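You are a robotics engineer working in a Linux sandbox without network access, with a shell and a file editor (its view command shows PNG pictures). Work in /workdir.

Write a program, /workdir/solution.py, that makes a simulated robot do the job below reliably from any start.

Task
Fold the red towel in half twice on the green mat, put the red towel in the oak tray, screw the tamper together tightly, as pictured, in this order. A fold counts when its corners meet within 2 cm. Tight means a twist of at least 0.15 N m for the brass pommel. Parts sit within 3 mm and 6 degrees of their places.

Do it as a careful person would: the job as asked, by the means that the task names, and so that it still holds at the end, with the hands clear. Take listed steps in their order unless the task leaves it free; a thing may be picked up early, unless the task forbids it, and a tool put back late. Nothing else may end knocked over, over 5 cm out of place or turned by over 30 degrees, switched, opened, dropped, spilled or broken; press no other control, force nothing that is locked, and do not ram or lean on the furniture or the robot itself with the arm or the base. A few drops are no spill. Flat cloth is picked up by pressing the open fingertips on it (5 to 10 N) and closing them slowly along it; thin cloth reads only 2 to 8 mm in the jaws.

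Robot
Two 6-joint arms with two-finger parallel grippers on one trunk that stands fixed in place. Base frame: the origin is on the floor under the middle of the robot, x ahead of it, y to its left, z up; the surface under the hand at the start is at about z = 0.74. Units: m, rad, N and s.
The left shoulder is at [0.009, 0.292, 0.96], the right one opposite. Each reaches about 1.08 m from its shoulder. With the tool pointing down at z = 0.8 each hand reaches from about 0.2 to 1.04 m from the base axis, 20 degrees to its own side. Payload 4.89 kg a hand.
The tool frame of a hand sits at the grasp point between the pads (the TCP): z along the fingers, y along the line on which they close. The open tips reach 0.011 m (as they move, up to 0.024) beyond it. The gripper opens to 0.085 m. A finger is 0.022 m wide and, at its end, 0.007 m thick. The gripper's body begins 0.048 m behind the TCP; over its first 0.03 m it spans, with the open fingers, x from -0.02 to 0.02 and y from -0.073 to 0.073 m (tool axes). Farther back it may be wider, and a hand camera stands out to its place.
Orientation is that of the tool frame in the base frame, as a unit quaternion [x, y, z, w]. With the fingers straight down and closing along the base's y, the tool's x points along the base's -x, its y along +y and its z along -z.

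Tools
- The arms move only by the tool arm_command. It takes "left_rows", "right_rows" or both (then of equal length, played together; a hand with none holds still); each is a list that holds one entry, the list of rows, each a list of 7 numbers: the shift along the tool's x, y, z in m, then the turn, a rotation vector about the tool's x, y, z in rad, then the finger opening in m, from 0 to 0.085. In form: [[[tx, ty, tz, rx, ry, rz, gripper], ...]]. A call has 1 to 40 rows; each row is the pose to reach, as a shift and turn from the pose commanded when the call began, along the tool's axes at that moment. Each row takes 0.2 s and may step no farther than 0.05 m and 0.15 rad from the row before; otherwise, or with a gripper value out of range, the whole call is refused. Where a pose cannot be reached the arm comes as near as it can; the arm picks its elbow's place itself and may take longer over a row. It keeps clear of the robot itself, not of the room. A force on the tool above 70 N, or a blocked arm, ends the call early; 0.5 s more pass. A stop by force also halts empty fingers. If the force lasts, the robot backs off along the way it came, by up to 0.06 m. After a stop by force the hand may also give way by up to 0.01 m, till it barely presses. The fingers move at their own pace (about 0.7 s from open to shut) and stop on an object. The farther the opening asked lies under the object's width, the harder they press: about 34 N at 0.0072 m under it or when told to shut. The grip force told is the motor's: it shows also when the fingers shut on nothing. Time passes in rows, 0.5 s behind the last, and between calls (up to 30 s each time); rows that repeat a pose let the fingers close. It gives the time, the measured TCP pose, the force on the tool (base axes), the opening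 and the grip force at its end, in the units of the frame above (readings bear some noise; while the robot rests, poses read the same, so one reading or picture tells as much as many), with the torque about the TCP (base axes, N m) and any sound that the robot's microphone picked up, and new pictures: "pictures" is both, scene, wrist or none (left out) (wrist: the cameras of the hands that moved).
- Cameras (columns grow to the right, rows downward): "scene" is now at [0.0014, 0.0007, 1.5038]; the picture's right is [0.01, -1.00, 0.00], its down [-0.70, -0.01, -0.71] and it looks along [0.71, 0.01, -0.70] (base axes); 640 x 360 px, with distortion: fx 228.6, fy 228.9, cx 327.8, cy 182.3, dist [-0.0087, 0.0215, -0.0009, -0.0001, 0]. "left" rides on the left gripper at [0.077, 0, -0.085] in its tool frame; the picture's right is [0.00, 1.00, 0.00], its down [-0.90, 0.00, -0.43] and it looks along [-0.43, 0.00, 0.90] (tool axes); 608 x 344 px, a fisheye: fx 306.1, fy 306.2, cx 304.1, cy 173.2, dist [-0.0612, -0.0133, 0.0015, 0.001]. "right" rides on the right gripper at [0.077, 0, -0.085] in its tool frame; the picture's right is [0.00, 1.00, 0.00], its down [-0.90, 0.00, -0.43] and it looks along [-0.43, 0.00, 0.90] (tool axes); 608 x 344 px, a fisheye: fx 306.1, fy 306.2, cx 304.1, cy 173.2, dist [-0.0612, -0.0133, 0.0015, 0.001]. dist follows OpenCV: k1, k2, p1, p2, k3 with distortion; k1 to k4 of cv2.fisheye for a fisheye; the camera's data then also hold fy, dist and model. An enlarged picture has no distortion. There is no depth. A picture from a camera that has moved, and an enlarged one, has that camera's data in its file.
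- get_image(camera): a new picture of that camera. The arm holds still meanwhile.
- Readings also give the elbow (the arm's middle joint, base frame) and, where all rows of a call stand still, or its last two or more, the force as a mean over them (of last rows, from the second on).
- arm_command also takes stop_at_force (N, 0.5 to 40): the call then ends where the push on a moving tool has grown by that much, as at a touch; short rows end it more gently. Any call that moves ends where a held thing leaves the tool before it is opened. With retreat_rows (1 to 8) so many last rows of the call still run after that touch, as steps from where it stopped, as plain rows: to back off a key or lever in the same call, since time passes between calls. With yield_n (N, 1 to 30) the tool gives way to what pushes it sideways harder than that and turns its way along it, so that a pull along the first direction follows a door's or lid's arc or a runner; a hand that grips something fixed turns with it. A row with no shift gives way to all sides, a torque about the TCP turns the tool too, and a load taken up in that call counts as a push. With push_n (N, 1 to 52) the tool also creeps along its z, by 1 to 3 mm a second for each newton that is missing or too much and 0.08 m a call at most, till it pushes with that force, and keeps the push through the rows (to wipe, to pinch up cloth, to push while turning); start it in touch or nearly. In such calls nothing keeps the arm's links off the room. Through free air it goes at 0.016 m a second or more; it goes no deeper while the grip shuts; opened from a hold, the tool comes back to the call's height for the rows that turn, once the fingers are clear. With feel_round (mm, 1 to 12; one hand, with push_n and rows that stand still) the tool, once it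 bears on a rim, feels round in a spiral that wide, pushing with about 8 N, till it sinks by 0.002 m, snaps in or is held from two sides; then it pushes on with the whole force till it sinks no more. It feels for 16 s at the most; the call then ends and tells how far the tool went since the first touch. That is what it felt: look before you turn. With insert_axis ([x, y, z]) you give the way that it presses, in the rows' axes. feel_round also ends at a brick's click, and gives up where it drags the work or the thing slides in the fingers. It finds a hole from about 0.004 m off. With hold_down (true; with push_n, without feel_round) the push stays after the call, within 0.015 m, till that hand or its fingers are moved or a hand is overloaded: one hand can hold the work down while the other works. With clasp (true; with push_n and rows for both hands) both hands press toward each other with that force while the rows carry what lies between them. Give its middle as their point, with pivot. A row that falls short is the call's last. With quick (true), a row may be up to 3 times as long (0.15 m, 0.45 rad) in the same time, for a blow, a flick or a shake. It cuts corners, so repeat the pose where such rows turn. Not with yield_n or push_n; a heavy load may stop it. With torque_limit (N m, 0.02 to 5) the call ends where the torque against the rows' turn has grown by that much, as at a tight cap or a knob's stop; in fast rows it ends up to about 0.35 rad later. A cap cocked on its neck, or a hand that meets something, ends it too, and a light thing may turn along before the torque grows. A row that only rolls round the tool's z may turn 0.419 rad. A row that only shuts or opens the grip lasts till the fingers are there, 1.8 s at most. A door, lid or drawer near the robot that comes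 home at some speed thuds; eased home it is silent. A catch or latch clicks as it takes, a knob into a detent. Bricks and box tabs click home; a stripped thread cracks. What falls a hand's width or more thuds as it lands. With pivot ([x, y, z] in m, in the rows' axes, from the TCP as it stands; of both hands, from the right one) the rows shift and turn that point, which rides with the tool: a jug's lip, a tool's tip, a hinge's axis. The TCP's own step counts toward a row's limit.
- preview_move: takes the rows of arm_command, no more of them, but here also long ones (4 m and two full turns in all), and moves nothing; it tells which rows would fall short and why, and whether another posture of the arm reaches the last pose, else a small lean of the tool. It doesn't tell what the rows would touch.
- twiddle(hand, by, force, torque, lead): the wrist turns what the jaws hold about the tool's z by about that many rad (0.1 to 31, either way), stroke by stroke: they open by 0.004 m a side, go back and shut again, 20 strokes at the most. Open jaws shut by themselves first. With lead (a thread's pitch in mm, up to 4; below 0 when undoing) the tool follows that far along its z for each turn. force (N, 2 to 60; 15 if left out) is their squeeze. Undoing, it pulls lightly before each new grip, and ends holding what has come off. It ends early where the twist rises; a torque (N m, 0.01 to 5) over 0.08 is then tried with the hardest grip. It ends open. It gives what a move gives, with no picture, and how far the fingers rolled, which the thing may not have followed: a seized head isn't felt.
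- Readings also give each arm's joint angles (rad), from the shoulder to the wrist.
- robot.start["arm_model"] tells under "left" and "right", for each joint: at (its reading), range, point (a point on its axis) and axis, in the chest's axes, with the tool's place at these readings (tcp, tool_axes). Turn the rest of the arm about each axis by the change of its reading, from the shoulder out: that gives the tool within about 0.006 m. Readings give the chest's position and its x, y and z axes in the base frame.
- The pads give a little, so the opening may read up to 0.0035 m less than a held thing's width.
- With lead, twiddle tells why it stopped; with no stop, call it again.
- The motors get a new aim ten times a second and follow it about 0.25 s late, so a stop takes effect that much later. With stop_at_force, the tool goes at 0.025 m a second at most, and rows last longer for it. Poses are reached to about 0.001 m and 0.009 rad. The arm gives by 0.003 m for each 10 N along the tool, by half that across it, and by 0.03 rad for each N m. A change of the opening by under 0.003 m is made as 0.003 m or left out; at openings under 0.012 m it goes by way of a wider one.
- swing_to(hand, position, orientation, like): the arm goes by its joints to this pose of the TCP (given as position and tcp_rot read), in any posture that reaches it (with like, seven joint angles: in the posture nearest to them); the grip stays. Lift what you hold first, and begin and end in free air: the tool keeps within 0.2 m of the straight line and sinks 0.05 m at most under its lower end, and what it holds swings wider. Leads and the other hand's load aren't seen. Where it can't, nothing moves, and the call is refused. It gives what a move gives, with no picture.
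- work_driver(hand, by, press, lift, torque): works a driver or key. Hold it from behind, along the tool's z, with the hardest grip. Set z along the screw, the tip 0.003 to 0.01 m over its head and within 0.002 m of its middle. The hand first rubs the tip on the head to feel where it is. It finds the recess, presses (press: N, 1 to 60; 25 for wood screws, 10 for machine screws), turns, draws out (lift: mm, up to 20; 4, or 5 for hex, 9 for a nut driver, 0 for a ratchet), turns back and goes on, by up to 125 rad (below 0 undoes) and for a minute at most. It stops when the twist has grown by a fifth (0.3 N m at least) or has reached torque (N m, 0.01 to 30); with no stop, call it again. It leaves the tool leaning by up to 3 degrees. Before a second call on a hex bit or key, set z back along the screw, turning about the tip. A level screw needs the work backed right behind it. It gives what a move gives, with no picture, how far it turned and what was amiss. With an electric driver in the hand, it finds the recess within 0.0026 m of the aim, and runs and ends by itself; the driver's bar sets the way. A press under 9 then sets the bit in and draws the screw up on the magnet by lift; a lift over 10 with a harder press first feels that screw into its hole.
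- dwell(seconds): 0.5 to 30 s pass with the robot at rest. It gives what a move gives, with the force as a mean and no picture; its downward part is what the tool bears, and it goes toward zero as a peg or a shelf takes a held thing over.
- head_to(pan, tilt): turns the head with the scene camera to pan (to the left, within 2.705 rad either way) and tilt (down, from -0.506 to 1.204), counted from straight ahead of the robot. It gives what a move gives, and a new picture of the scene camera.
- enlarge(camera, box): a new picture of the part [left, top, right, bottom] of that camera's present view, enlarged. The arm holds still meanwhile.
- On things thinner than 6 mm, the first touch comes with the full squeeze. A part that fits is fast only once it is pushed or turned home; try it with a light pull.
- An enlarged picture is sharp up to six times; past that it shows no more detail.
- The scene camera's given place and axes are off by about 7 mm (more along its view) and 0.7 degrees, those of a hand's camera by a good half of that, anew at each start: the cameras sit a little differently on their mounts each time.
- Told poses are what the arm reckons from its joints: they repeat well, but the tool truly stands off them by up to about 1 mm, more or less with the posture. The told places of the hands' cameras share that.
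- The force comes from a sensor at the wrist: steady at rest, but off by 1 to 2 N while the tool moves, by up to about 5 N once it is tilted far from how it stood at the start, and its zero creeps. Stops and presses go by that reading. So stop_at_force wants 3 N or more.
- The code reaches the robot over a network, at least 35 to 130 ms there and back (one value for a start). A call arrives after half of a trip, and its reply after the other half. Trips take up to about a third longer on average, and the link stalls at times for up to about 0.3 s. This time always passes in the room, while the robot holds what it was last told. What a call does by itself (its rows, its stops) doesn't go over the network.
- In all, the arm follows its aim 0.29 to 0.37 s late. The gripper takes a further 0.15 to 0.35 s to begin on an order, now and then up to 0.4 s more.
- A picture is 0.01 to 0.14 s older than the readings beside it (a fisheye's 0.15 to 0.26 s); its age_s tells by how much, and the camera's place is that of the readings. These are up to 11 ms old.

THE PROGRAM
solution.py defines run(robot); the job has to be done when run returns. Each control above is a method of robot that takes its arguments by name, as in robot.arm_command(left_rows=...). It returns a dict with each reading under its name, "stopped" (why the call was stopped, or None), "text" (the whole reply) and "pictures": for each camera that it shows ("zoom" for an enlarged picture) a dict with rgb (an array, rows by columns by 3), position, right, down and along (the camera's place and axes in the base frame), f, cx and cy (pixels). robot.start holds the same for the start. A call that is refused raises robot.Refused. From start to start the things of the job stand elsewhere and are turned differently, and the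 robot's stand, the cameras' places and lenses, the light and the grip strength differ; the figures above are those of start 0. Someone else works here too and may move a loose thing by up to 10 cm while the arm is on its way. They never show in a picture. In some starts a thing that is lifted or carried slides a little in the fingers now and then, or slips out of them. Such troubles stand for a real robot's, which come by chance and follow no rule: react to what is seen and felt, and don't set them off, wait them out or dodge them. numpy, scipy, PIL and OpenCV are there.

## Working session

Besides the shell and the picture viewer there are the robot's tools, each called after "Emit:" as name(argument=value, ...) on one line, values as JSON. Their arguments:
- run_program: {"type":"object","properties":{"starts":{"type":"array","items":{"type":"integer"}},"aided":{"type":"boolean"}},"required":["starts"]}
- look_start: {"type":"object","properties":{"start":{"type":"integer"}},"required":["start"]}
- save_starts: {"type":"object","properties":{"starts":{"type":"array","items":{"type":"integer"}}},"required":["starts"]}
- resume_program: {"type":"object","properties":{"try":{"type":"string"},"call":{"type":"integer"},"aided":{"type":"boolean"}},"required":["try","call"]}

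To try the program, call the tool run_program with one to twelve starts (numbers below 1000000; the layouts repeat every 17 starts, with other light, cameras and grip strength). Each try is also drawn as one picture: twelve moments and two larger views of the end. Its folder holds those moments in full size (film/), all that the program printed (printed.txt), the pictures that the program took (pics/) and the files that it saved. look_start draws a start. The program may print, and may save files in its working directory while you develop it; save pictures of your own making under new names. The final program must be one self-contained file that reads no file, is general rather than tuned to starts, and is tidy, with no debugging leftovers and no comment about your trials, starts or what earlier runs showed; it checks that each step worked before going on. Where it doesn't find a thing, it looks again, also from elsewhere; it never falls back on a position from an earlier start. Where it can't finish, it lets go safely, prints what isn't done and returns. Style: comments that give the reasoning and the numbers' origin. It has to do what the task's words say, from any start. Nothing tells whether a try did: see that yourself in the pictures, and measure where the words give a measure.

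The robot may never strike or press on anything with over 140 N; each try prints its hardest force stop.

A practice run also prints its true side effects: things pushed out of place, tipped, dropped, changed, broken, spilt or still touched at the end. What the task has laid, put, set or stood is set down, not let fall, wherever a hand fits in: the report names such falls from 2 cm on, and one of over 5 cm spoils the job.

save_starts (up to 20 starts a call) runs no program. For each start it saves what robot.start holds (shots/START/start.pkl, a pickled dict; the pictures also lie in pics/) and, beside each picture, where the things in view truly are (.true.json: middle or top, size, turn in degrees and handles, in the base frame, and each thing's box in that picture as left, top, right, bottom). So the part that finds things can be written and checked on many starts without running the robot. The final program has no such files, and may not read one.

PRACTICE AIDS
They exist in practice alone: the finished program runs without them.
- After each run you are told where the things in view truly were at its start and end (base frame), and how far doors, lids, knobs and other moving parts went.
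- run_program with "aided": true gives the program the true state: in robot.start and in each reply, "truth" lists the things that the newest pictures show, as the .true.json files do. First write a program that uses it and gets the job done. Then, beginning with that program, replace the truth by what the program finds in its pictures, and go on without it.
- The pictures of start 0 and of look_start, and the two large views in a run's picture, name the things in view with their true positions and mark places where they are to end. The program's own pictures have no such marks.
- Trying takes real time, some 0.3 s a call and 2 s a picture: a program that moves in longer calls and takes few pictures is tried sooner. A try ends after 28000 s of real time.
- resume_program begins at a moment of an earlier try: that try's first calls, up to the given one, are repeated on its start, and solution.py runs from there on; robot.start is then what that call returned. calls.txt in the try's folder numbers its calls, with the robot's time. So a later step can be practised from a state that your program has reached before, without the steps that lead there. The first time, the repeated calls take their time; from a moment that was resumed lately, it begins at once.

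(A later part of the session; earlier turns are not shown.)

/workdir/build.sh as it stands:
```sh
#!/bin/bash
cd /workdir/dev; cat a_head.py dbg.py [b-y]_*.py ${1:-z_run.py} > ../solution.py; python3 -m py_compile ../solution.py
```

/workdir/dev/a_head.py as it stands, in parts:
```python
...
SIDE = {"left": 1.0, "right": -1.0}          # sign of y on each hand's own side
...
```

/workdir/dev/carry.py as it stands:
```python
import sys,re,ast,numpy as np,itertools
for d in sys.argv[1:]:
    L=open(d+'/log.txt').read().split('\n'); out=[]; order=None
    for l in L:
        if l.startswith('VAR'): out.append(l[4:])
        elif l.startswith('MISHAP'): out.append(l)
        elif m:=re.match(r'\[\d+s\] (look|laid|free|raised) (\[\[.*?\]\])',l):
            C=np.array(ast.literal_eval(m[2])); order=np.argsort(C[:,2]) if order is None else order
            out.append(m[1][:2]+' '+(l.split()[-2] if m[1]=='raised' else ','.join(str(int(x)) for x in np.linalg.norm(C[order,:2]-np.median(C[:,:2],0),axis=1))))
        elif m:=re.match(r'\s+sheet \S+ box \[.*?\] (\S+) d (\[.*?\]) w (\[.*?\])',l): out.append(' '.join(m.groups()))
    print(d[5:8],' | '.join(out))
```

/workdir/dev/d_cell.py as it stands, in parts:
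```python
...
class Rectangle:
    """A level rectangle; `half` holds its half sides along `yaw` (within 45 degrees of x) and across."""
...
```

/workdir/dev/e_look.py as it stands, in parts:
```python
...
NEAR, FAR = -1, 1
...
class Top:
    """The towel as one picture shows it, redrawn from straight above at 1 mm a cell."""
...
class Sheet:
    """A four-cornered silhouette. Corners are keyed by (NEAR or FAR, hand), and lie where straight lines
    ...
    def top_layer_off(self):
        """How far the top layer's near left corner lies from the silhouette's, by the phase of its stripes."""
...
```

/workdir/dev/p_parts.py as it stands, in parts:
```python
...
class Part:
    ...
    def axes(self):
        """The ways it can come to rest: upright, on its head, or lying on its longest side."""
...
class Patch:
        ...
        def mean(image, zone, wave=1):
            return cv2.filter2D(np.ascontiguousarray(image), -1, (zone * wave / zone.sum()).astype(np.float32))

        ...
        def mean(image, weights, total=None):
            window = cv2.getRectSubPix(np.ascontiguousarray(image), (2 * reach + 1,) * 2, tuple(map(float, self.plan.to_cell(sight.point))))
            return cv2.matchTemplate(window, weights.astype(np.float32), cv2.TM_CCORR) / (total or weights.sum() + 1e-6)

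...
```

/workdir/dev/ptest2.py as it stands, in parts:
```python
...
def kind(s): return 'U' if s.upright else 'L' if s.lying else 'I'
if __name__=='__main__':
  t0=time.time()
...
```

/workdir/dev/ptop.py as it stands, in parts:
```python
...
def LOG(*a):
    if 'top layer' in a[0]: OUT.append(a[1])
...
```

Emit:
resume_program(try="069_start148", call=126, aided=true)

```text
start 148: the program ran to its end; ended at 296 s after 26 calls; force stops 0; side effects: none; picture: runs/071_start148/film.png
truly, at the start (base frame, m): red towel middle [0.784, -0.039, 0.759], its own corners [[0.705, -0.056, 0.747], [0.779, -0.14, 0.748], [0.804, -0.127, 0.743], [0.795, 0.085, 0.743]], 22% lying open; green mat top [0.745, -0.045, 0.742], turned -90.0 degrees; towel tray top [0.725, 0.304, 0.746], turned -92.0 degrees; tamping disc middle [0.622, -0.355, 0.777], turned -159.0 degrees; blue levelling collar middle [1.004, -0.252, 0.745], turned -12.0 degrees; walnut tamper grip middle [0.878, -0.34, 0.758], turned -83.0 degrees; brass pommel middle [0.747, -0.323, 0.749], turned 40.0 degrees; new seal middle [0.675, -0.453, 0.745], turned -90.0 degrees; brass crown disc middle [0.655, -0.531, 0.745], turned -90.0 degrees; cracked seal middle [0.76, -0.453, 0.745], turned -90.0 degrees; knurled nut middle [0.655, -0.603, 0.748], turned -90.0 degrees; oak tray middle [0.725, 0.304, 0.754], turned -92.0 degrees
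truly, at the end (base frame, m): red towel middle [0.709, 0.303, 0.75], its own corners [[0.626, 0.358, 0.753], [0.625, 0.356, 0.747], [0.634, 0.352, 0.768], [0.627, 0.354, 0.754]], 26% lying open; green mat top [0.745, -0.045, 0.742], turned -90.0 degrees; towel tray top [0.725, 0.304, 0.746], turned -92.0 degrees; tamping disc middle [0.622, -0.355, 0.777], turned -159.0 degrees; blue levelling collar middle [1.004, -0.252, 0.745], turned -12.0 degrees; walnut tamper grip middle [0.878, -0.34, 0.758], turned -83.0 degrees; brass pommel middle [0.747, -0.323, 0.749], turned 40.0 degrees; new seal middle [0.675, -0.453, 0.745], turned -90.0 degrees; cracked seal middle [0.76, -0.453, 0.745], turned -90.0 degrees; oak tray middle [0.725, 0.304, 0.754], turned -92.0 degrees; brass crown disc middle [0.655, -0.531, 0.745], turned -90.0 degrees; knurled nut middle [0.655, -0.603, 0.748], turned -90.0 degrees; yellow tray middle [0.72, -0.71, 0.751], turned -90.0 degrees; leaflet middle [1.009, -0.62, 0.873], turned -90.0 degrees
```

Emit:
resume_program(try="069_start148", call=126, aided=true)

```text
start 148: the program ran to its end; ended at 296 s after 26 calls; force stops 0; side effects: none; picture: runs/072_start148/film.png
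truly, at the start (base frame, m): red towel middle [0.784, -0.039, 0.759], its own corners [[0.705, -0.056, 0.747], [0.779, -0.14, 0.748], [0.804, -0.127, 0.743], [0.795, 0.085, 0.743]], 22% lying open; green mat top [0.745, -0.045, 0.742], turned -90.0 degrees; towel tray top [0.725, 0.304, 0.746], turned -92.0 degrees; tamping disc middle [0.622, -0.355, 0.777], turned -159.0 degrees; blue levelling collar middle [1.004, -0.252, 0.745], turned -12.0 degrees; walnut tamper grip middle [0.878, -0.34, 0.758], turned -83.0 degrees; brass pommel middle [0.747, -0.323, 0.749], turned 40.0 degrees; new seal middle [0.675, -0.453, 0.745], turned -90.0 degrees; brass crown disc middle [0.655, -0.531, 0.745], turned -90.0 degrees; cracked seal middle [0.76, -0.453, 0.745], turned -90.0 degrees; knurled nut middle [0.655, -0.603, 0.748], turned -90.0 degrees; oak tray middle [0.725, 0.304, 0.754], turned -92.0 degrees
truly, at the end (base frame, m): red towel middle [0.713, 0.301, 0.75], its own corners [[0.631, 0.358, 0.752], [0.629, 0.357, 0.747], [0.639, 0.353, 0.764], [0.631, 0.355, 0.753]], 26% lying open; green mat top [0.745, -0.045, 0.742], turned -90.0 degrees; towel tray top [0.725, 0.304, 0.746], turned -92.0 degrees; tamping disc middle [0.622, -0.355, 0.777], turned -159.0 degrees; blue levelling collar middle [1.004, -0.252, 0.745], turned -12.0 degrees; walnut tamper grip middle [0.878, -0.34, 0.758], turned -83.0 degrees; brass pommel middle [0.747, -0.323, 0.749], turned 40.0 degrees; new seal middle [0.675, -0.453, 0.745], turned -90.0 degrees; cracked seal middle [0.76, -0.453, 0.745], turned -90.0 degrees; oak tray middle [0.725, 0.304, 0.754], turned -92.0 degrees; brass crown disc middle [0.655, -0.531, 0.745], turned -90.0 degrees; knurled nut middle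 [0.655, -0.603, 0.748], turned -90.0 degrees; yellow tray middle [0.72, -0.71, 0.751], turned -90.0 degrees; leaflet middle [1.009, -0.62, 0.873], turned -90.0 degrees
```

Emit:
resume_program(try="063_start6", call=122, aided=true)

```text
start 6: the program ran to its end; ended at 287 s after 26 calls; force stops 0; side effects: none; picture: runs/073_start6/film.png
truly, at the start (base frame, m): red towel middle [0.882, 0.06, 0.76], its own corners [[0.809, 0.048, 0.745], [0.879, -0.044, 0.746], [0.907, -0.039, 0.745], [0.905, 0.193, 0.743]], 25% lying open; green mat top [0.845, 0.005, 0.742], turned -90.0 degrees; towel tray top [0.863, 0.351, 0.746], turned -93.0 degrees; tamping disc middle [1.043, -0.284, 0.777], turned -63.0 degrees; blue levelling collar middle [0.881, -0.296, 0.745], turned -7.0 degrees; walnut tamper grip middle [0.73, -0.26, 0.758], turned 67.0 degrees; brass pommel middle [0.763, -0.333, 0.749], turned 57.0 degrees; brass crown disc middle [0.755, -0.481, 0.745], turned -90.0 degrees; new seal middle [0.775, -0.403, 0.745], turned -90.0 degrees; knurled nut middle [0.755, -0.553, 0.748], turned -90.0 degrees; cracked seal middle [0.86, -0.403, 0.745], turned -90.0 degrees
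truly, at the end (base frame, m): red towel middle [0.859, 0.357, 0.752], its own corners [[0.776, 0.42, 0.764], [0.781, 0.415, 0.764], [0.774, 0.403, 0.747], [0.778, 0.413, 0.753]], 26% lying open; green mat top [0.845, 0.005, 0.742], turned -90.0 degrees; towel tray top [0.863, 0.351, 0.746], turned -93.0 degrees; tamping disc middle [1.043, -0.284, 0.777], turned -63.0 degrees; blue levelling collar middle [0.881, -0.296, 0.745], turned -7.0 degrees; walnut tamper grip middle [0.73, -0.26, 0.758], turned 67.0 degrees; brass pommel middle [0.763, -0.333, 0.749], turned 57.0 degrees; new seal middle [0.775, -0.403, 0.745], turned -90.0 degrees; cracked seal middle [0.86, -0.403, 0.745], turned -90.0 degrees; oak tray middle [0.863, 0.351, 0.754], turned -93.0 degrees; brass crown disc middle [0.755, -0.481, 0.745], turned -90.0 degrees; knurled nut middle [0.755, -0.553, 0.748], turned -90.0 degrees; yellow tray middle [0.82, -0.66, 0.751], turned -90.0 degrees; leaflet middle [1.109, -0.57, 0.873], turned -90.0 degrees; leaflet middle [1.14, 0.083, 0.873], turned -89.0 degrees
```

```bash
cd /workdir; python3 dev/carry.py runs/07[1-9]_*
```

```text
071 069_start148 {'bite': 0.036, 'inset': 0.048} | lo 0,3,0,1 | 0.03 [186, 175] [120, 126] | ra 3.9 | la 34,4,9,9 | la 10,1,2,13 | fr 1,1,3,8 | lo 1,1,3,8 | 0.02 [180, 175] [111, 109]
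072 069_start148 {'bite': 0.036, 'inset': 0.04} | lo 0,3,0,1 | 0.03 [186, 175] [120, 126] | ra 3.9 | la 5,1,1,10 | la 5,1,1,10 | fr 2,1,2,8 | lo 2,1,2,8 | 0.02 [173, 173] [114, 109]
073 063_start6 {'bite': 0.036, 'inset': 0.048} | lo 3,2,5,2 | -0.05 [181, 180] [129, 126] | ra 4.0 | la 2,4,6,5 | la 3,8,5,5 | fr 1,11,4,6 | lo 1,11,4,6 | -0.04 [175, 181] [126, 127]
```

```bash
cd /workdir; stat -c '%y %n' runs/07*/log.txt runs/07*/calls.txt runs/07*/film.png runs/07*/solution.py | cut -c12-19,36- | sort; nproc; uptime
```

```text
00:00:00 runs/070_start148/calls.txt
00:00:00 runs/070_start148/film.png
00:00:00 runs/071_start148/calls.txt
00:00:00 runs/071_start148/film.png
00:00:00 runs/072_start148/calls.txt
00:00:00 runs/072_start148/film.png
00:00:00 runs/073_start6/calls.txt
00:00:00 runs/073_start6/film.png
13:18:47 runs/070_start148/solution.py
13:30:08 runs/070_start148/log.txt
13:31:47 runs/071_start148/solution.py
13:34:42 runs/071_start148/log.txt
13:35:14 runs/072_start148/solution.py
13:37:54 runs/072_start148/log.txt
13:38:44 runs/073_start6/solution.py
13:52:18 runs/073_start6/log.txt
2
 13:52:52 up 12:23,  0 users,  load average: 0.07, 0.02, 0.00
```

```bash
cd /workdir; for r in 069_start152 069_start159 067_start137 065_start12 069_start158; do echo == $r; awk '/ridges/{f=1; print p2; print p} {p2=p; p=$0} f{print} /  sheet/&&f{exit}' runs/$r/log.txt | cut -c1-170 | grep -v free; done
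```

```text
== 069_start152
[439s] look [[625,93,745],[611,-255,743],[851,-262,749],[855,76,755]] 0.95 [231,240,348,338,421,411] w 85.0 40.6 
  sheet 0.979 box [249, 364] -0.03 d [239, 247] w [359, 354] [624, 97] 3 [608, -260] 6 [864, 80] 0 [854, -273] 7
  ridges [(-0.03, 0.21), (-0.03, 0.14)]
[452s] pinched [[619,85,746],[609,-250,743],[851,-263,749],[856,76,755]] 0.95 [237,242,335,339,418,409] w 0.0 0.0 
[463s] pinched [[615,65,746],[607,-237,743],[849,-254,749],[853,53,755]] 0.89 [238,243,302,307,396,380] w 2.0 10.9 
[469s] taut [[595,-220,821],[598,-199,811],[625,25,808],[584,5,813]] 0.07 [225,226,23,46,247,204] w 2.0 9.4 STOP stopped in row 3 (right hand): the force on the tool chan
[474s] on mat [[641,-221,747],[629,-199,752],[638,42,743],[632,18,755]] 0.48 [239,241,26,27,263,217] w 2.0 3.1 
  lengths [0.153, 0.164]
[482s] laid [[575,-233,745],[558,-211,746],[554,28,726],[545,5,743]] 0.49 [240,240,28,30,263,216] w 2.0 3.1 
[488s] look [[575,-233,746],[558,-211,746],[554,28,726],[545,5,743]] 0.52 [240,240,28,30,263,216] w 85.0 40.6 
  sheet 0.512 box [183, 261] 0.07 d [179, 180] w [269, 244] [542, 29] 17 [560, -239] 22 [722, 30] 1 [739, -214] 3
== 069_start159
[131s] look [[712,183,743],[709,-168,743],[953,-159,744],[949,188,760]] 0.99 [238,244,351,347,418,430] w 85.2 39.6 
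  sheet 1.012 box [251, 370] -0.01 d [245, 246] w [356, 359] [711, 190] 5 [705, -165] 2 [957, 193] 2 [952, -165] 3
  ridges [(-0.01, 0.35), (-0.01, 0.28)]
[149s] pinched [[700,156,743],[709,-150,743],[955,-144,744],[939,171,759]] 0.89 [240,246,306,316,394,395] w 2.0 2.0 
[156s] taut [[696,-130,845],[701,-100,801],[725,138,807],[688,102,809]] 0.1 [235,239,53,52,272,203] w 2.0 2.0 STOP stopped in row 4 (left hand): the force on the tool cha
[160s] on mat [[743,-122,743],[720,-103,744],[737,143,746],[730,118,761]] 0.47 [241,247,30,30,265,222] w 2.0 2.0 
  lengths [0.154, 0.168]
[168s] laid [[684,-134,741],[655,-115,741],[649,130,735],[641,102,747]] 0.48 [240,245,35,31,266,218] w 2.0 2.0 
[174s] look [[687,-133,741],[657,-116,741],[649,130,735],[640,102,745]] 0.52 [240,246,34,31,266,219] w 84.8 40.0 
  sheet 0.517 box [182, 266] 0.07 d [182, 180] w [273, 248] [639, 131] 14 [660, -140] 24 [821, 135] 1 [838, -112] 9
== 067_start137
[126s] look [[719,215,743],[699,-137,743],[939,-150,746],[948,189,760]] 0.98 [231,240,353,339,426,411] w 84.8 39.9 
  sheet 1.004 box [250, 364] -0.04 d [241, 248] w [357, 354] [715, 216] 2 [697, -140] 3 [956, 200] 3 [945, -153] 5
  ridges [(-0.04, 0.28), (-0.04, 0.21)]
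[143s] pinched [[707,185,743],[702,-125,743],[940,-137,747],[941,174,760]] 0.9 [235,238,310,311,397,383] w 1.7 2.3 
[149s] taut [[709,-118,818],[696,-97,811],[707,130,800],[664,101,819]] 0.11 [224,228,26,55,249,201] w 1.7 2.1 STOP stopped in row 3 (right hand): the force on the tool ch
[154s] on mat [[731,-123,745],[732,-114,746],[727,132,743],[722,110,762]] 0.48 [234,246,9,29,255,225] w 1.7 2.3 
  lengths [0.174, 0.163]
[161s] laid [[663,-119,740],[653,-104,747],[664,140,739],[655,113,758]] 0.49 [233,244,19,34,259,217] w 1.7 2.3 
[167s] look [[663,-119,740],[653,-104,746],[664,140,739],[655,113,757]] 0.51 [233,244,19,34,259,217] w 85.3 40.3 
  sheet 0.518 box [183, 262] 0.03 d [176, 181] w [266, 251] [652, 143] 16 [653, -122] 16 [829, 134] 3 [834, -116] 6
== 065_start12
[1057s] look [[858,-203,744],[855,142,748],[614,147,743],[630,-184,765]] 0.99 [230,241,345,332,427,396] w 85.3 40.0 
  sheet 1.017 box [253, 363] 0.0 d [252, 244] w [341, 362] [611, 151] 4 [619, -189] 10 [864, 153] 9 [862, -208] 6
  ridges [(0.0, 0.0), (-0.0, 0.0)]
[1071s] pinched [[862,-187,745],[850,131,748],[610,127,743],[634,-176,765]] 0.91 [229,240,318,305,403,376] w 2.1 2.3 
[1077s] taut [[618,101,802],[589,75,807],[608,-161,816],[613,-126,796]] 0.07 [227,237,39,41,263,203] w 2.1 2.3 STOP stopped in row 4 (left hand): the force on the tool ch
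[1082s] on mat [[628,107,743],[629,79,750],[637,-160,743],[615,-125,754]] 0.52 [233,239,29,43,267,205] w 2.1 2.3 
  lengths [0.16, 0.178]
[1090s] laid [[548,87,732],[550,57,742],[589,-178,741],[559,-143,745]] 0.52 [231,238,32,46,268,200] w 2.1 2.3 
[1096s] look [[548,88,731],[550,58,741],[589,-178,741],[559,-143,745]] 0.53 [232,239,32,46,269,201] w 85.3 40.3 
  sheet 0.538 box [192, 267] 0.12 d [177, 177] w [263, 252] [547, 80] 2 [580, -181] 14 [723, 97] 2 [755, -152] 3
== 069_start158
[99s] look [[854,186,745],[855,-154,752],[618,-171,748],[608,184,743]] 0.99 [246,238,340,355,428,419] w 85.3 40.0 
  sheet 1.003 box [253, 362] 0.03 d [249, 246] w [358, 359] [604, 184] 2 [617, -173] 2 [854, 193] 6 [863, -165] 8
  ridges [(0.03, 0.0), (0.03, 0.0)]
[116s] pinched [[853,174,746],[856,-142,753],[614,-157,747],[608,169,743]] 0.92 [245,243,316,326,408,398] w 2.0 2.7 
[123s] taut [[598,140,801],[626,139,809],[619,-99,798],[615,-96,802]] 0.07 [237,238,29,6,240,235] w 2.0 2.7 STOP stopped in row 4 (left hand): the force on the tool chang
[128s] on mat [[623,142,753],[630,149,743],[620,-98,743],[622,-99,744]] 0.49 [241,247,14,2,240,248] w 2.0 2.7 
  lengths [0.166, 0.166]
[136s] laid [[551,140,741],[563,141,730],[558,-103,730],[557,-104,735]] 0.49 [244,244,16,5,243,245] w 2.0 2.7 
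[142s] look [[551,140,740],[563,141,730],[559,-103,729],[557,-103,735]] 0.51 [243,244,16,6,243,244] w 84.8 39.5 
  sheet 0.511 box [183, 255] 0.02 d [181, 177] w [251, 250] [547, 146] 9 [556, -104] 8 [729, 147] 0 [734, -103] 2
```

```bash
cd /workdir; for r in 069_start156 069_start151 067_start141; do echo == $r; awk '/  pitch/&&!g{f=1; g=1; print p2; print p} {p2=p; p=$0} f{print} /top layer|MISHAP/&&f{exit}' runs/$r/log.txt | cut -c1-150 | grep -v -E "  free|pitch|twist|  far"; done; python3 - <<'E'
import cv2,glob,numpy as np
ims=[]
for r in ('069_start156','069_start151','067_start141','069_start157'):
    f=sorted(glob.glob(f'runs/{r}/d*_w.jpg'))[0]; n=int(f.split('/')[-1][1:4])
    for k in (n-2,n-1):
        im=cv2.imread(f'runs/{r}/k{k:03d}.png'); ims.append(im[190:461,170:540])
cv2.imwrite('m.png',np.vstack([np.hstack(ims[0::2]),np.hstack(ims[1::2])]))
E
```

```text
== 069_start156
[139s] look [[555,22,749],[564,26,745],[564,-219,741],[554,-219,741]] 0.5 [241,245,11,10,241,245] w 85.1 40.5 
  sheet 0.508 box [184, 256] 0.03 d [178, 183] w [252, 253] [551, 30] 11 [554, -222] 9 [730, 32] 0 [738, -220] 1
[149s] clamped [[555,22,749],[564,26,745],[566,-216,759],[558,-216,765]] 0.5 [239,242,11,10,238,243] w 85.1 2.4 
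[161s] pinched [[562,19,747],[565,25,747],[566,-216,759],[558,-216,765]] 0.49 [236,241,7,10,235,242] w 2.9 2.4 
[168s] over [[554,10,746],[557,13,742],[572,16,776],[559,22,765]] 0.21 [23,37,6,18,35,25] w 2.9 2.4 
[170s] open [[555,11,743],[558,13,743],[588,39,753],[571,28,752]] 0.21 [25,41,4,20,44,22] w 21.6 22.4 
[173s] free [[555,11,743],[557,13,742],[583,42,741],[567,30,741]] 0.23 [23,39,3,20,42,20] w 21.6 22.4 
[186s] ironed [[555,6,744],[558,9,743],[570,48,741],[563,30,741]] 0.26 [25,41,4,19,45,22] w 64.9 22.4 
[190s] look [[555,6,744],[558,9,743],[570,48,741],[563,30,741]] 0.26 [25,41,4,19,45,22] w 84.7 40.5 
  sheet 0.255 box [181, 142] 0.15 d [171, 174] w [131, 151] [560, 42] 10 [567, -88] 6 [725, 88] 25 [739, -61] 1
MISHAP the second fold is askew
== 069_start151
[181s] look [[547,137,742],[560,143,728],[555,-98,734],[561,-105,738]] 0.5 [242,241,20,10,235,248] w 85.1 40.0 
  sheet 0.503 box [180, 256] 0.03 d [179, 174] w [252, 248] [544, 149] 14 [557, -102] 5 [724, 146] 0 [732, -101] 4
[190s] clamped [[547,136,743],[560,142,729],[556,-95,749],[559,-103,752]] 0.5 [239,238,20,9,231,246] w 85.1 3.0 
[202s] pinched [[553,135,744],[563,142,729],[560,-96,753],[565,-104,758]] 0.47 [240,239,19,11,231,248] w 2.2 3.0 
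[209s] over [[549,131,744],[559,136,729],[564,133,776],[562,145,771]] 0.24 [33,47,19,13,35,43] w 3.0 3.0 
[211s] open [[549,131,743],[559,136,729],[568,146,768],[564,148,765]] 0.25 [32,41,18,5,35,38] w 21.5 21.5 
[214s] free [[549,131,743],[559,136,729],[560,147,752],[558,149,748]] 0.26 [21,26,18,5,21,23] w 21.5 21.5 
[227s] ironed [[549,131,743],[559,136,729],[558,147,750],[558,149,745]] 0.27 [20,24,18,5,20,21] w 65.1 21.5 
[230s] look [[549,131,743],[559,136,729],[558,147,750],[558,149,745]] 0.27 [20,24,18,5,20,21] w 85.1 39.6 
  sheet 0.252 box [182, 133] -0.03 d [175, 181] w [128, 126] [552, 148] 8 [546, 20] 13 [728, 154] 5 [727, 28] 2
  top layer [-6.334, 6.038]
== 067_start141
[138s] look [[546,135,742],[557,141,744],[558,-102,729],[552,-106,736]] 0.51 [241,243,13,10,238,247] w 85.3 40.5 
  sheet 0.516 box [183, 257] 0.02 d [181, 181] w [254, 251] [545, 149] 12 [550, -104] 7 [727, 147] 0 [732, -104] 2
[148s] clamped [[545,134,743],[556,140,744],[555,-99,753],[555,-104,759]] 0.51 [239,239,13,8,233,244] w 85.3 2.5 
[160s] pinched [[556,131,747],[565,137,749],[559,-97,752],[558,-103,762]] 0.47 [234,234,11,12,228,240] w 3.2 2.5 
[167s] over [[556,133,747],[565,138,748],[565,150,767],[559,149,759]] 0.25 [20,22,10,10,28,17] w 2.7 2.5 
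[169s] open [[556,134,745],[563,139,746],[571,150,764],[561,150,764]] 0.25 [25,23,9,10,29,21] w 22.0 22.5 
[172s] free [[556,134,744],[562,140,744],[566,150,746],[557,152,744]] 0.26 [18,11,8,9,19,13] w 22.0 22.5 
[186s] ironed [[555,134,743],[561,140,743],[560,150,745],[557,153,742]] 0.27 [19,10,8,5,17,14] w 65.5 22.5 
[189s] look [[555,134,743],[561,140,743],[560,150,745],[557,153,742]] 0.27 [19,10,8,5,17,14] w 85.3 40.5 
  sheet 0.261 box [185, 133] -0.02 d [184, 180] w [124, 134] [556, 155] 5 [552, 30] 10 [741, 160] 12 [732, 26] 1
  top layer [-3.71, 3.164]Traceback (most recent call last):
  File "<stdin>", line 7, in <module>
    return _nx.concatenate(arrs, 1, dtype=dtype, casting=casting)
           ~~~~~~~~~~~~~~~^^^^^^^^^^^^^^^^^^^^^^^^^^^^^^^^^^^^^^^
ValueError: all the input array dimensions except for the concatenation axis must match exactly, but along dimension 0, the array at index 0 has size 269 and the array at index 2 has size 271
```

View /workdir/m.png

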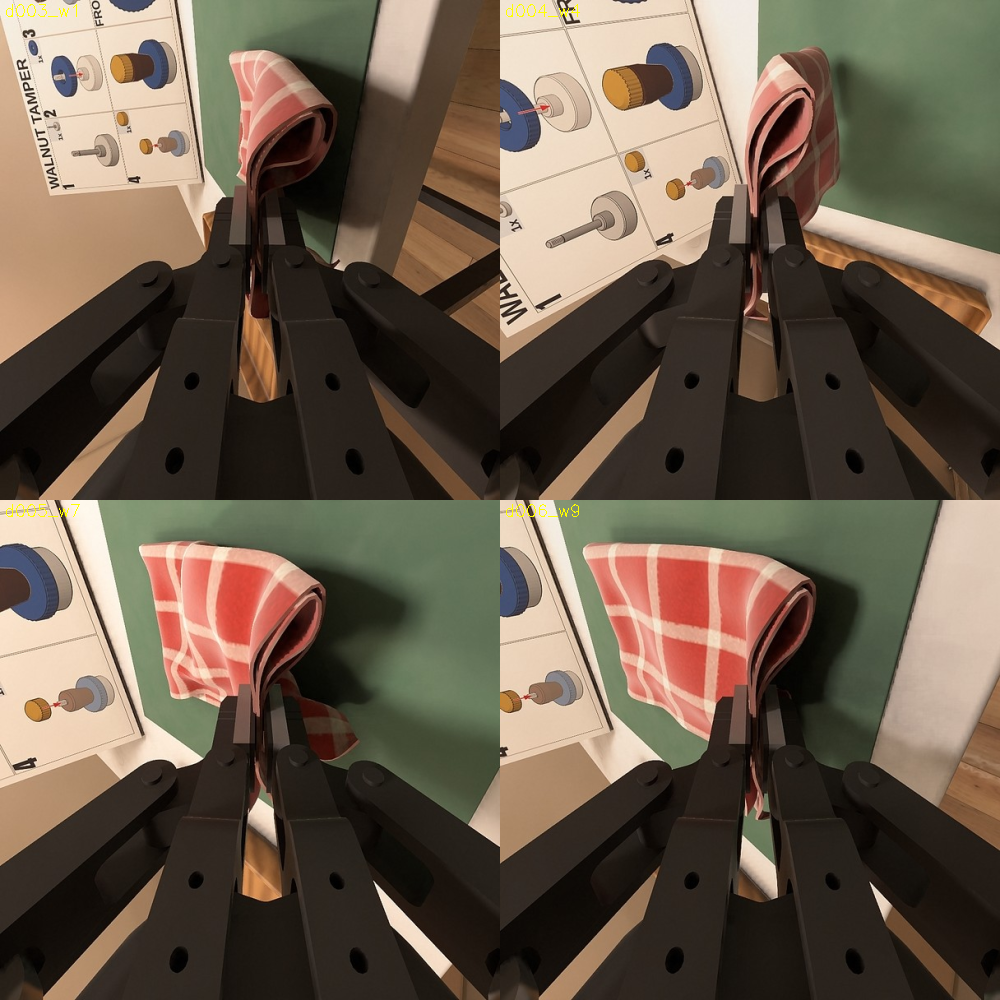

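```bash
cd /workdir; python3 - <<'E'
import cv2,glob,numpy as np
ims=[]
for r in ('069_start156','069_start151','067_start141','069_start157'):
    f=sorted(glob.glob(f'runs/{r}/d*_w.jpg'))[0]; n=int(f.split('/')[-1][1:4])
    for k in (n-2,n-1):
        im=cv2.imread(f'runs/{r}/k{k:03d}.png'); ims.append(im[200:455,170:490])
cv2.imwrite('m.png',np.vstack([np.hstack(ims[0::2]),np.hstack(ims[1::2])]))
E
python3 - <<'E'
import glob,re,ast,numpy as np
for d in sorted(glob.glob('/workdir/runs/06[4-9]_*')):
    L=open(d+'/log.txt').read().split('\n')
    for i,l in enumerate(L):
        if re.match(r'\[\d+s\] over \[',l):
            j=max(k for k in range(i) if re.match(r'\[\d+s\] look',L[k])); k=min([k for k in range(i,len(L)) if re.match(r'\[\d+s\] look',L[k])] or [0])
            f=lambda s:np.array(re.findall(r'\[(-?\d+), (-?\d+)\] (\d+)',s)[-4:],int)
            a,b=f(L[j+1]),f(L[k+1])
            if len(b)<4: continue
            w=[x.split()[-2:] for x in L[j:i+1] if re.match(r'\[\d+s\] (pinched|over) ',x)]
            print(d[14:].replace('start','').ljust(8),'NL',(b[0,:2]-a[0,:2]).tolist(),'FL',(b[2,:2]-a[2,:2]).tolist(),'b',b[2,2],'crease N,F',int(b[1,1]-(a[0,1]+a[1,1])/2),int(b[3,1]-(a[2,1]+a[3,1])/2),'w',re.search(r'w (\[.*?\])',L[k+1])[1],'far w',[x[0] for x in w], [x.strip() for x in L[j:i] if x.startswith('  far') or 'twist' in x])
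E
```

```text
064_0    NL [9, 3] FL [9, -2] b 1 crease N,F 2 -3 w [128, 127] far w ['2.0', '2.0'] ['far -2.92 0.0']
064_11   NL [8, 7] FL [10, 2] b 1 crease N,F 11 4 w [122, 126] far w ['1.9', '1.9'] ['far -2.72 0.0']
064_11   NL [7, -1] FL [4, -2] b 2 crease N,F -4 11 w [129, 112] far w ['2.4', '2.4'] ['far -3.102 0.0']
064_3    NL [4, -1] FL [7, -4] b 3 crease N,F 1 -6 w [123, 128] far w ['1.5', '1.5'] ['far -3.124 0.0']
064_6    NL [6, 5] FL [7, 2] b 3 crease N,F 2 8 w [128, 122] far w ['2.9', '2.4'] ['far 0.0 0.07']
064_7    NL [2, 2] FL [5, -7] b 2 crease N,F 0 -8 w [128, 126] far w ['2.4', '2.4'] ['far -3.111 0.0']
065_12   NL [6, 0] FL [3, -6] b 2 crease N,F 0 -4 w [125, 127] far w ['measured', 'measured', '6.5', '2.1'] ['far -3.111 0.0']
065_14   NL [5, -1] FL [3, -7] b 4 crease N,F 2 -8 w [122, 126] far w ['1.6', '1.6'] ['far -3.111 0.0']
065_15   NL [1, 5] FL [9, -4] b 10 crease N,F 1 -7 w [128, 127] far w ['2.4', '2.4'] ['far -3.121 0.0']
065_22   NL [4, 0] FL [5, -3] b 2 crease N,F 0 -2 w [126, 124] far w ['2.4', '2.4'] ['far -3.116 0.0']
065_24   NL [11, 2] FL [10, -5] b 2 crease N,F 1 -5 w [126, 125] far w ['2.4', '2.4'] ['far -3.123 0.0']
065_26   NL [4, 2] FL [6, -8] b 2 crease N,F 0 -7 w [126, 124] far w ['2.1', '2.1'] ['far -3.114 0.0']
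065_27   NL [8, -3] FL [7, 5] b 3 crease N,F 1 3 w [126, 126] far w ['3.2', '2.7'] ['far 0.036 0.07']
066_120  NL [2, 2] FL [2, 2] b 2 crease N,F 1 -1 w [126, 127] far w ['2.4', '2.4'] ['far 0.015 0.14', 'twist 0.0']
066_121  NL [5, 2] FL [3, -8] b 2 crease N,F -4 -6 w [133, 124] far w ['2.5', '2.5'] ['far 0.04 0.07', 'twist 0.0']
066_122  NL [1, 1] FL [11, 12] b 18 crease N,F 5 5 w [123, 134] far w ['3.7', '3.2'] ['far -3.128 0.0', 'twist 0.1']
066_123  NL [-2, -2] FL [6, -5] b 11 crease N,F 5 -6 w [117, 127] far w ['1.6', '1.6'] ['far -2.911 0.0', 'twist 0.0']
066_124  NL [9, 3] FL [9, -10] b 4 crease N,F -1 -7 w [126, 122] far w ['2.0', '2.0'] ['far -3.103 0.0', 'twist 0.3']
066_125  NL [1, -4] FL [1, 0] b 4 crease N,F -3 0 w [122, 126] far w ['2.7', '2.4'] ['far 0.038 0.14', 'twist 0.0']
066_127  NL [5, -6] FL [9, 5] b 7 crease N,F -5 4 w [125, 126] far w ['3.2', '3.2'] ['far -3.129 0.0', 'twist 0.3']
066_131  NL [4, 1] FL [8, -9] b 1 crease N,F 4 -8 w [126, 125] far w ['3.3', '2.1'] ['far -3.116 0.0', 'twist 0.2']
067_132  NL [3, -3] FL [3, -3] b 2 crease N,F 1 -1 w [125, 126] far w ['2.4', '2.4'] ['far -3.111 0.0', 'twist 0.1']
067_133  NL [8, 7] FL [11, -4] b 6 crease N,F 3 -4 w [129, 124] far w ['2.1', '2.1'] ['far -3.124 0.0', 'twist 0.3']
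067_136  NL [5, -1] FL [2, -6] b 4 crease N,F 2 -6 w [123, 124] far w ['1.6', '1.6'] ['far -3.117 0.0', 'twist 0.2']
067_141  NL [11, 6] FL [14, 13] b 12 crease N,F 7 4 w [124, 134] far w ['3.2', '2.7'] ['far -3.122 0.0', 'twist 0.3']
067_143  NL [5, 4] FL [7, -3] b 2 crease N,F 2 -3 w [127, 126] far w ['2.0', '2.0'] ['far -3.133 0.0', 'twist 0.35']
067_145  NL [9, 0] FL [9, -1] b 5 crease N,F 3 -2 w [122, 128] far w ['3.2', '3.2'] ['far -3.107 0.0', 'twist 0.3']
067_147  NL [10, 0] FL [10, -5] b 3 crease N,F 1 -4 w [127, 125] far w ['2.0', '2.0'] ['far -3.125 0.0', 'twist 0.2']
069_138  NL [-5, -3] FL [2, 18] b 6 crease N,F 1 15 w [121, 129] far w ['measured', '1.8', '1.8'] ['far 0.034 0.14', 'twist 0.0']
069_138  NL [0, -2] FL [3, -3] b 0 crease N,F 1 -6 w [124, 125] far w ['1.8', '1.8'] ['far 0.026 0.07', 'twist 0.0']
069_148  NL [0, -8] FL [9, 3] b 10 crease N,F -3 2 w [122, 127] far w ['2.7', '2.7'] ['far -3.112 0.0', 'twist 0.2']
069_150  NL [0, -11] FL [1, 1] b 6 crease N,F -7 -2 w [119, 130] far w ['3.2', '3.2'] ['far -3.104 0.0', 'twist 0.3']
069_151  NL [8, -1] FL [4, 8] b 5 crease N,F -3 5 w [128, 126] far w ['2.2', '3.0'] ['far -3.11 0.0', 'twist 0.3']
069_153  NL [6, 0] FL [6, -3] b 0 crease N,F -4 3 w [127, 120] far w ['2.0', '2.0'] ['far -2.495 0.0', 'twist 0.0']
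069_154  NL [-1, 1] FL [4, 0] b 2 crease N,F -2 -2 w [128, 126] far w ['1.6', '1.6'] ['far 0.032 0.07', 'twist 0.0']
069_156  NL [9, 12] FL [-5, 56] b 25 crease N,F 8 33 w [131, 151] far w ['2.9', '2.9'] ['far -2.715 0.0', 'twist 0.0']
069_157  NL [-4, 3] FL [2, 0] b 8 crease N,F 2 9 w [130, 115] far w ['2.8', '3.2'] ['far -2.979 0.0', 'twist 0.05']
069_158  NL [4, -3] FL [4, 17] b 5 crease N,F -5 16 w [127, 125] far w ['3.2', '3.2'] ['far -3.118 0.0', 'twist 0.3']
069_159  NL [0, -6] FL [5, 8] b 6 crease N,F -2 0 w [123, 134] far w ['2.0', '2.0'] ['far 0.012 0.07', 'twist 0.0']
```

View /workdir/m.png

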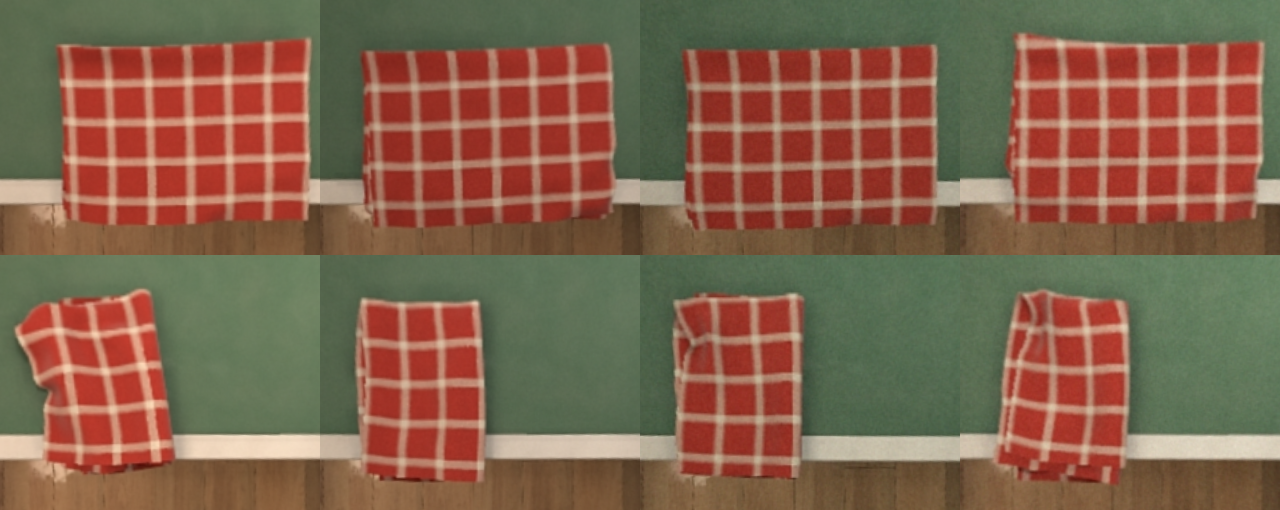

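```bash
cd /workdir/dev; cat ptop.py; cat > strips.py <<'E'
import sys,glob,re,ast,numpy as np,cv2,os
sys.path.insert(0,'/workdir'); os.chdir('/tmp')
src=''.join(open(f'/workdir/dev/{f}').read() for f in ('a_head.py','dbg.py','b_motion.py','c_cam.py','d_cell.py','e_look.py'))
exec(src); LOG=lambda *a:None
class V:
    def __init__(s,rgb): s.rgb=rgb
    def sample(s,p): return s.rgb
def load(f):
    t=eval(open(f[:-3]+'txt').read()); mat=Rectangle(*t['mat']); rgb=cv2.imread(f)[...,::-1].copy()
    return Top(V(rgb),mat),np.array(t['C'])
def folds(pat):
    for d in sorted(glob.glob('/workdir/runs/'+pat)):
        ks=sorted(glob.glob(d+'/k*.png')); L=open(d+'/log.txt').read().split('\n'); looks=[i for i,l in enumerate(L) if re.match(r'\[\d+s\] look',l)]
        if len(ks)!=len(looks): continue
        for i,l in enumerate(L):
            if re.match(r'\[\d+s\] over \[',l):
                n=sum(j<i for j in looks)
                if n<len(ks): yield d[14:].replace('start',''),ks[n-1],ks[n],L,i
if __name__=='__main__':
  R=[]
  for name,k1,k2,L,i in folds('06[3-9]_*'):
    top,C=load(k1); s=Sheet(top); row=[]
    for h,ids in (('left',np.argsort(-C[:,1])[:2]),('right',np.argsort(-C[:,1])[2:])):
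        true=C[ids,:2].mean(0); c=s.corners[NEAR,h]; o=top.outline
        near=o[np.linalg.norm(o-c,axis=1).argmin()]
        loc=(o-c)@s.box.axes.T*[1,-SIDE[h]]   # inward positive
        side=loc[(loc[:,0]>0.012)&(loc[:,0]<0.03)&(loc[:,1]<0.04),1].mean(); hem=loc[(loc[:,1]>0.012)&(loc[:,1]<0.03)&(loc[:,0]<0.04),0].mean()
        row+=[*(true-c),*(near-c),hem,-SIDE[h]*side]
    R.append(np.array(row)*1000); print(name.ljust(8),np.round(R[-1]).astype(int))
  R=np.array(R); np.save('/tmp/R.npy',R); print(R.mean(0).round(1)); print(R.std(0).round(1))
  for a,bs in ((0,(2,4)),(1,(3,5)),(6,(8,10)),(7,(9,11))):
    for b in bs:
        p=np.polyfit(R[:,b],R[:,a],1); print(a,b,p.round(2),(R[:,a]-np.polyval(p,R[:,b])).std().round(1))
E
python3 strips.py
```

```text
exec(open('/workdir/dev/tools.py').read())
OUT=[]
def LOG(*a):
    if 'top layer' in a[0]: OUT.append(a[1])
for f in [f for p in sys.argv[1:] for f in sorted(glob.glob(p+'/k*.png'))]:
    d=eval(open(f[:-3]+'txt').read())
    if d['C'] is None: continue
    C=np.array(d['C'])
    if np.ptp(C[:,:2],axis=0).max()>0.06: continue
    top=loadtop(f); tray=C[:,1].mean()-top.mat.centre[1]>0.25
    if tray:
        big=Rectangle(top.mat.centre,top.mat.half,top.mat.yaw); big.depth=lambda xy: np.full(np.shape(xy)[:-1],-1.0)
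        im=cv2.imread(f)[...,::-1]
        class V:
            def sample(s,p): return im
        top=Top(V(),big)
    if not 0.2<top.share<0.31: continue
    s=Sheet(top); off=s.top_layer_off()
    h=max(np.linalg.norm(a[:2]-b[:2]) for a in C for b in C)
    print(f[5:-4].ljust(20),'tray' if tray else 'mat ',OUT[-1].round().astype(int),'%2d'%(off*1000),'| true %2d'%(h*1000))
063_0    [11 -8  5 -6  1 -6  2  8  5 12  0  9]
063_10   [ 6 -8  5 -7  0 -6  7 10  7 16 12 14]
063_11   [  7  -7   9 -13   4 -11   5   3   6   4   2   5]
063_6    [  7 -10   8 -12   3 -10   4   3   2   4  -1   5]
064_0    [ 5 -7 11 -6  2 -9  5  4  8  4  2  4]
064_11   [  5  -7   6 -14   9 -12   4   3   5   2   0   2]
064_11   [ 2 -7  7 -6  3 -5  4  5  6 12  3  9]
064_3    [ 3 -1  3 -3  0 -2  2  4  4 12  5 12]
064_6    [ 7 -9  5 -8  2 -6  7  2  4 14 12 14]
064_7    [  5  -7   5 -14  10 -14   1   8   2   3   9  10]
065_12   [  3  -8   5  -9  11 -13   1   7   3   1   0   2]
065_14   [  3  -7   7 -13  10 -12   9  17   9   4   1   2]
065_15   [ 0 -6  2 -4  1 -3 -4  4  0  5 -4  6]
065_22   [ 1 -7  5 -8 -1 -5  1 10  3  8  0  8]
065_24   [  5  -8   8 -10   6  -8   2   6   3   2  -1   2]
065_26   [  3  -6   4 -10   7 -12   4   7   7   4   1   2]
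065_27   [  7 -10  13 -10   7  -9   5   9   3  14   4   6]
066_120  [  3  -6   5 -13   4 -11   5   5   8   5   2   3]
066_121  [ 6 -8  4 -6  0 -6 12  5 13  7  6  7]
066_122  [ 8 -4  6 -6  1 -4 -2  5  4 11  1 10]
066_123  [ 7 -1  7 -5  1 -4  4  7  4 16 11 14]
066_124  [ 4 -1  4 -6  2 -3  4  6  6  7  1  5]
066_125  [ 8 -3  5 -4  1 -3  6  2  3  9 -1  7]
066_127  [ 4 -5  8 -9  4 -6  0  7  4 12  1 11]
066_131  [  9 -11  14 -13  16 -14   5   7  11   7   4   4]
067_132  [  4  -9   6 -14  10 -13   3   7   3   3   0   5]
067_133  [  3  -9   5 -10   1  -5   2   0   2   8  -1   7]
067_136  [ 3 -4  6 -3  0 -1  6  3  5 13  8 12]
067_141  [  6 -12   4 -11   1  -6   4   1   3   7   0   5]
067_143  [  1  -9   5  -7  10 -12   4   3   4   2   1   2]
067_145  [  7 -12   5  -8   1  -5   5   5   4   9  -1   7]
067_147  [  7  -9   7 -18  14 -16   4   6   2   2   0   1]
069_138  [  2  -3   1 -13   6 -12   2   6   3   3  -1   3]
069_138  [ 4 -8  8 -7  2 -6  0  5  3  7 -1  8]
069_148  [ 5 -7  5 -8  1 -4  8  6  6 12  2 10]
069_150  [ 5 -1  2 -4 -1 -4  1  3  2  8 -1  8]
069_151  [  9 -10   5 -14   8 -11   1   1   4   4  -2   2]
069_153  [ 9  2  5 -3  1 -1  5  3  8 12  4  8]
069_154  [  0  -5   6  -6   8 -12   1   5   4   2   1   2]
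069_156  [ 8 -6  8 -8  3 -6  4  3  3  9  1  9]
069_157  [ 16 -17   3 -17  16 -17   5   3   4   8  -1   6]
069_158  [10 -6  5 -9  2 -6  1  2  3  8  0  5]
069_159  [  2  -5   2 -12   3 -11   7   8   4  19  10  13]
[ 5.3 -6.8  5.8 -9.   4.4 -8.   3.6  5.2  4.6  7.7  2.1  6.6]
[3.1 3.4 2.6 3.8 4.5 4.1 2.9 3.  2.5 4.5 3.8 3.7]
0 2 [0.24 3.89] 3.0
0 4 [0.12 4.73] 3.1
1 3 [ 0.52 -2.12] 2.8
1 5 [ 0.45 -3.23] 2.9
6 8 [0.78 0.06] 2.1
6 10 [0.36 2.85] 2.5
7 9 [0.05 4.85] 3.0
7 11 [0.  5.2] 3.0
```

```bash
cd /workdir; cat > dev/ptop2.py <<'E'
exec(open('/workdir/dev/strips.py').read().split("if __name__")[0])
OUT=[]
def LOG(*a):
    if 'top layer' in a[0]: OUT.append(a[1])
R=[]
for name,k1,k2,L,i in folds('06[3-9]_*'):
    t1,C1=load(k1); s1=Sheet(t1); s1.top_layer_off(); a=OUT[-1]
    top,C=load(k2); s=Sheet(top); s.top_layer_off(); b=OUT[-1]
    left=np.argsort(-C1[:,1])[:2]; right=np.argsort(-C1[:,1])[2:]
    off=(C[right].mean(0)-C[left].mean(0))[:2]*1000
    h=max(np.linalg.norm(p[:2]-q[:2]) for p in C for q in C)*1000
    moved=(s.corners[NEAR,'left']-s1.corners[NEAR,'left'])*1000
    R.append([*off,*b,*moved,s.widths[0]*1000-124,s.depths[0]*1000-178,(s.corners[NEAR,'right'][1]-(s1.corners[NEAR,'left'][1]+s1.corners[NEAR,'right'][1])/2)*1000,1])
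    print(name.ljust(8),'true off',off.round().astype(int),'max %2d'%h,'| stripes',b.round().astype(int),'moved',moved.round().astype(int),'sum',(b+moved).round().astype(int),'| strip top',a.round().astype(int))
R=np.array(R); ok=np.abs(R[:,:2]).max(1)<25; R=R[ok]
for ax,cols in ((0,[2,4,9]),(0,[2,4,7,9]),(1,[3,5,9]),(1,[3,5,6,9]),(1,[3,5,8,9])):
    w=np.linalg.lstsq(R[:,cols],R[:,ax],rcond=None)[0]; print(ax,cols,w.round(2),R[:,ax].std().round(1),(R[:,ax]-R[:,cols]@w).std().round(1))
E
python3 dev/ptop2.py
```

```text
063_0    true off [-2 -7] max 13 | stripes [4 1] moved [ 4 -2] sum [ 8 -1] | strip top [ 4 -7]
063_10   true off [  2 -13] max 25 | stripes [-7 -6] moved [ 4 -3] sum [-4 -9] | strip top [ 2 -4]
063_11   true off [ 6 -2] max 10 | stripes [ 6 -4] moved [ 4 -1] sum [10 -5] | strip top [2 1]
063_6    true off [1 4] max  8 | stripes [ 1 -7] moved [5 4] sum [ 6 -3] | strip top [2 1]
064_0    true off [ 1 -6] max 14 | stripes [ -3 -19] moved [9 4] sum [  6 -15] | strip top [ 3 -1]
064_11   true off [5 4] max 11 | stripes [ 1 -5] moved [8 7] sum [8 2] | strip top [1 0]
064_11   true off [-1 -2] max  7 | stripes [ 3 -2] moved [ 6 -1] sum [ 9 -3] | strip top [-7 -8]
064_3    true off [6 0] max 11 | stripes [5 5] moved [ 5 -1] sum [10  4] | strip top [ 1 -2]
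064_6    true off [ 5 11] max 14 | stripes [3 2] moved [5 5] sum [8 7] | strip top [ 0 -4]
064_7    true off [-4 -4] max  6 | stripes [ -2 -11] moved [2 2] sum [-1 -8] | strip top [ 1 -1]
065_12   true off [-1 -1] max 11 | stripes [-3 -7] moved [ 6 -1] sum [ 3 -8] | strip top [-1 -1]
065_14   true off [ 15 -14] max 35 | stripes [ 3 -3] moved [ 4 -1] sum [ 8 -3] | strip top [3 0]
065_15   true off [9 4] max 14 | stripes [12 -4] moved [2 5] sum [14  2] | strip top [-7 -7]
065_22   true off [-2 -8] max 13 | stripes [-2 -5] moved [4 0] sum [ 2 -5] | strip top [ -9 -10]
065_24   true off [-1 -3] max 12 | stripes [ -7 -13] moved [10  2] sum [  4 -11] | strip top [ 2 -2]
065_26   true off [ 5 -8] max 22 | stripes [-3 -4] moved [4 3] sum [ 1 -1] | strip top [-2  4]
065_27   true off [-3 -1] max 17 | stripes [  3 -16] moved [ 8 -3] sum [ 11 -19] | strip top [ -6 -12]
066_120  true off [ 1 -2] max  5 | stripes [-2 -5] moved [2 2] sum [-1 -3] | strip top [0 1]
066_121  true off [ 1 -2] max  9 | stripes [-2  0] moved [5 1] sum [3 1] | strip top [ 1 -3]
066_122  true off [-4  8] max 10 | stripes [-1  5] moved [2 1] sum [1 7] | strip top [ 1 -7]
066_123  true off [11  4] max 24 | stripes [21 12] moved [-2 -3] sum [19  9] | strip top [ 2 -3]
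066_124  true off [ 4 -6] max 10 | stripes [ 2 -3] moved [10  3] sum [11  0] | strip top [-9 -5]
066_125  true off [1 3] max  7 | stripes [1 7] moved [ 0 -4] sum [1 3] | strip top [ 2 -4]
066_127  true off [-5 -1] max  7 | stripes [-4  3] moved [ 4 -6] sum [ 0 -4] | strip top [  1 -10]
066_131  true off [-1 -6] max 10 | stripes [  1 -11] moved [4 1] sum [  4 -10] | strip top [ 1 -4]
067_132  true off [-1  1] max  6 | stripes [ 0 -5] moved [ 3 -3] sum [ 3 -7] | strip top [ 3 -2]
067_133  true off [9 8] max 15 | stripes [ 3 -3] moved [8 7] sum [12  4] | strip top [  3 -10]
067_136  true off [4 5] max 14 | stripes [4 8] moved [ 5 -1] sum [9 7] | strip top [ 3 -2]
067_141  true off [ 0 14] max 19 | stripes [-4  3] moved [11  5] sum [7 9] | strip top [  3 -11]
067_143  true off [3 2] max  8 | stripes [-4 -6] moved [5 3] sum [ 2 -2] | strip top [ 0 -2]
067_145  true off [-2  9] max 15 | stripes [-6  5] moved [9 0] sum [4 5] | strip top [ 4 -9]
067_147  true off [-2  2] max  9 | stripes [-5 -6] moved [10  0] sum [ 5 -5] | strip top [ 0 -3]
069_138  true off [-9 -6] max 14 | stripes [-1 -5] moved [-6 -4] sum [-7 -9] | strip top [-2  0]
069_138  true off [-3 -8] max 15 | stripes [ 7 -6] moved [ 0 -2] sum [ 7 -8] | strip top [-10 -13]
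069_148  true off [-1 -2] max  5 | stripes [0 6] moved [ 1 -8] sum [ 0 -2] | strip top [ 1 -8]
069_150  true off [-4 -3] max  9 | stripes [-6  9] moved [ -1 -11] sum [-7 -2] | strip top [ 0 -4]
069_151  true off [ 4 14] max 20 | stripes [-6  6] moved [ 7 -1] sum [1 5] | strip top [  2 -15]
069_153  true off [5 1] max 11 | stripes [7 4] moved [6 0] sum [13  5] | strip top [ 2 -1]
069_154  true off [ -1 -10] max 18 | stripes [ -1 -17] moved [-1  1] sum [ -2 -16] | strip top [-2 -1]
069_156  true off [10 32] max 44 | stripes [ 0 10] moved [ 9 13] sum [ 9 23] | strip top [ 3 -9]
069_157  true off [ 7 13] max 34 | stripes [19 -2] moved [-4  3] sum [15  1] | strip top [ -1 -18]
069_158  true off [-4  3] max  8 | stripes [-4  2] moved [ 4 -3] sum [ 1 -1] | strip top [  2 -10]
069_159  true off [-6 -7] max 17 | stripes [ 0 -5] moved [ 1 -5] sum [  0 -11] | strip top [-8  0]
0 [2, 4, 9] [ 0.55  0.51 -1.32] 4.8 3.6
0 [2, 4, 7, 9] [ 0.57  0.49 -0.05 -1.11] 4.8 3.6
1 [3, 5, 9] [0.63 0.97 1.37] 6.8 5.0
1 [3, 5, 6, 9] [0.67 0.86 0.35 0.82] 6.8 4.9
1 [3, 5, 8, 9] [0.62 0.82 0.25 1.22] 6.8 4.9
```

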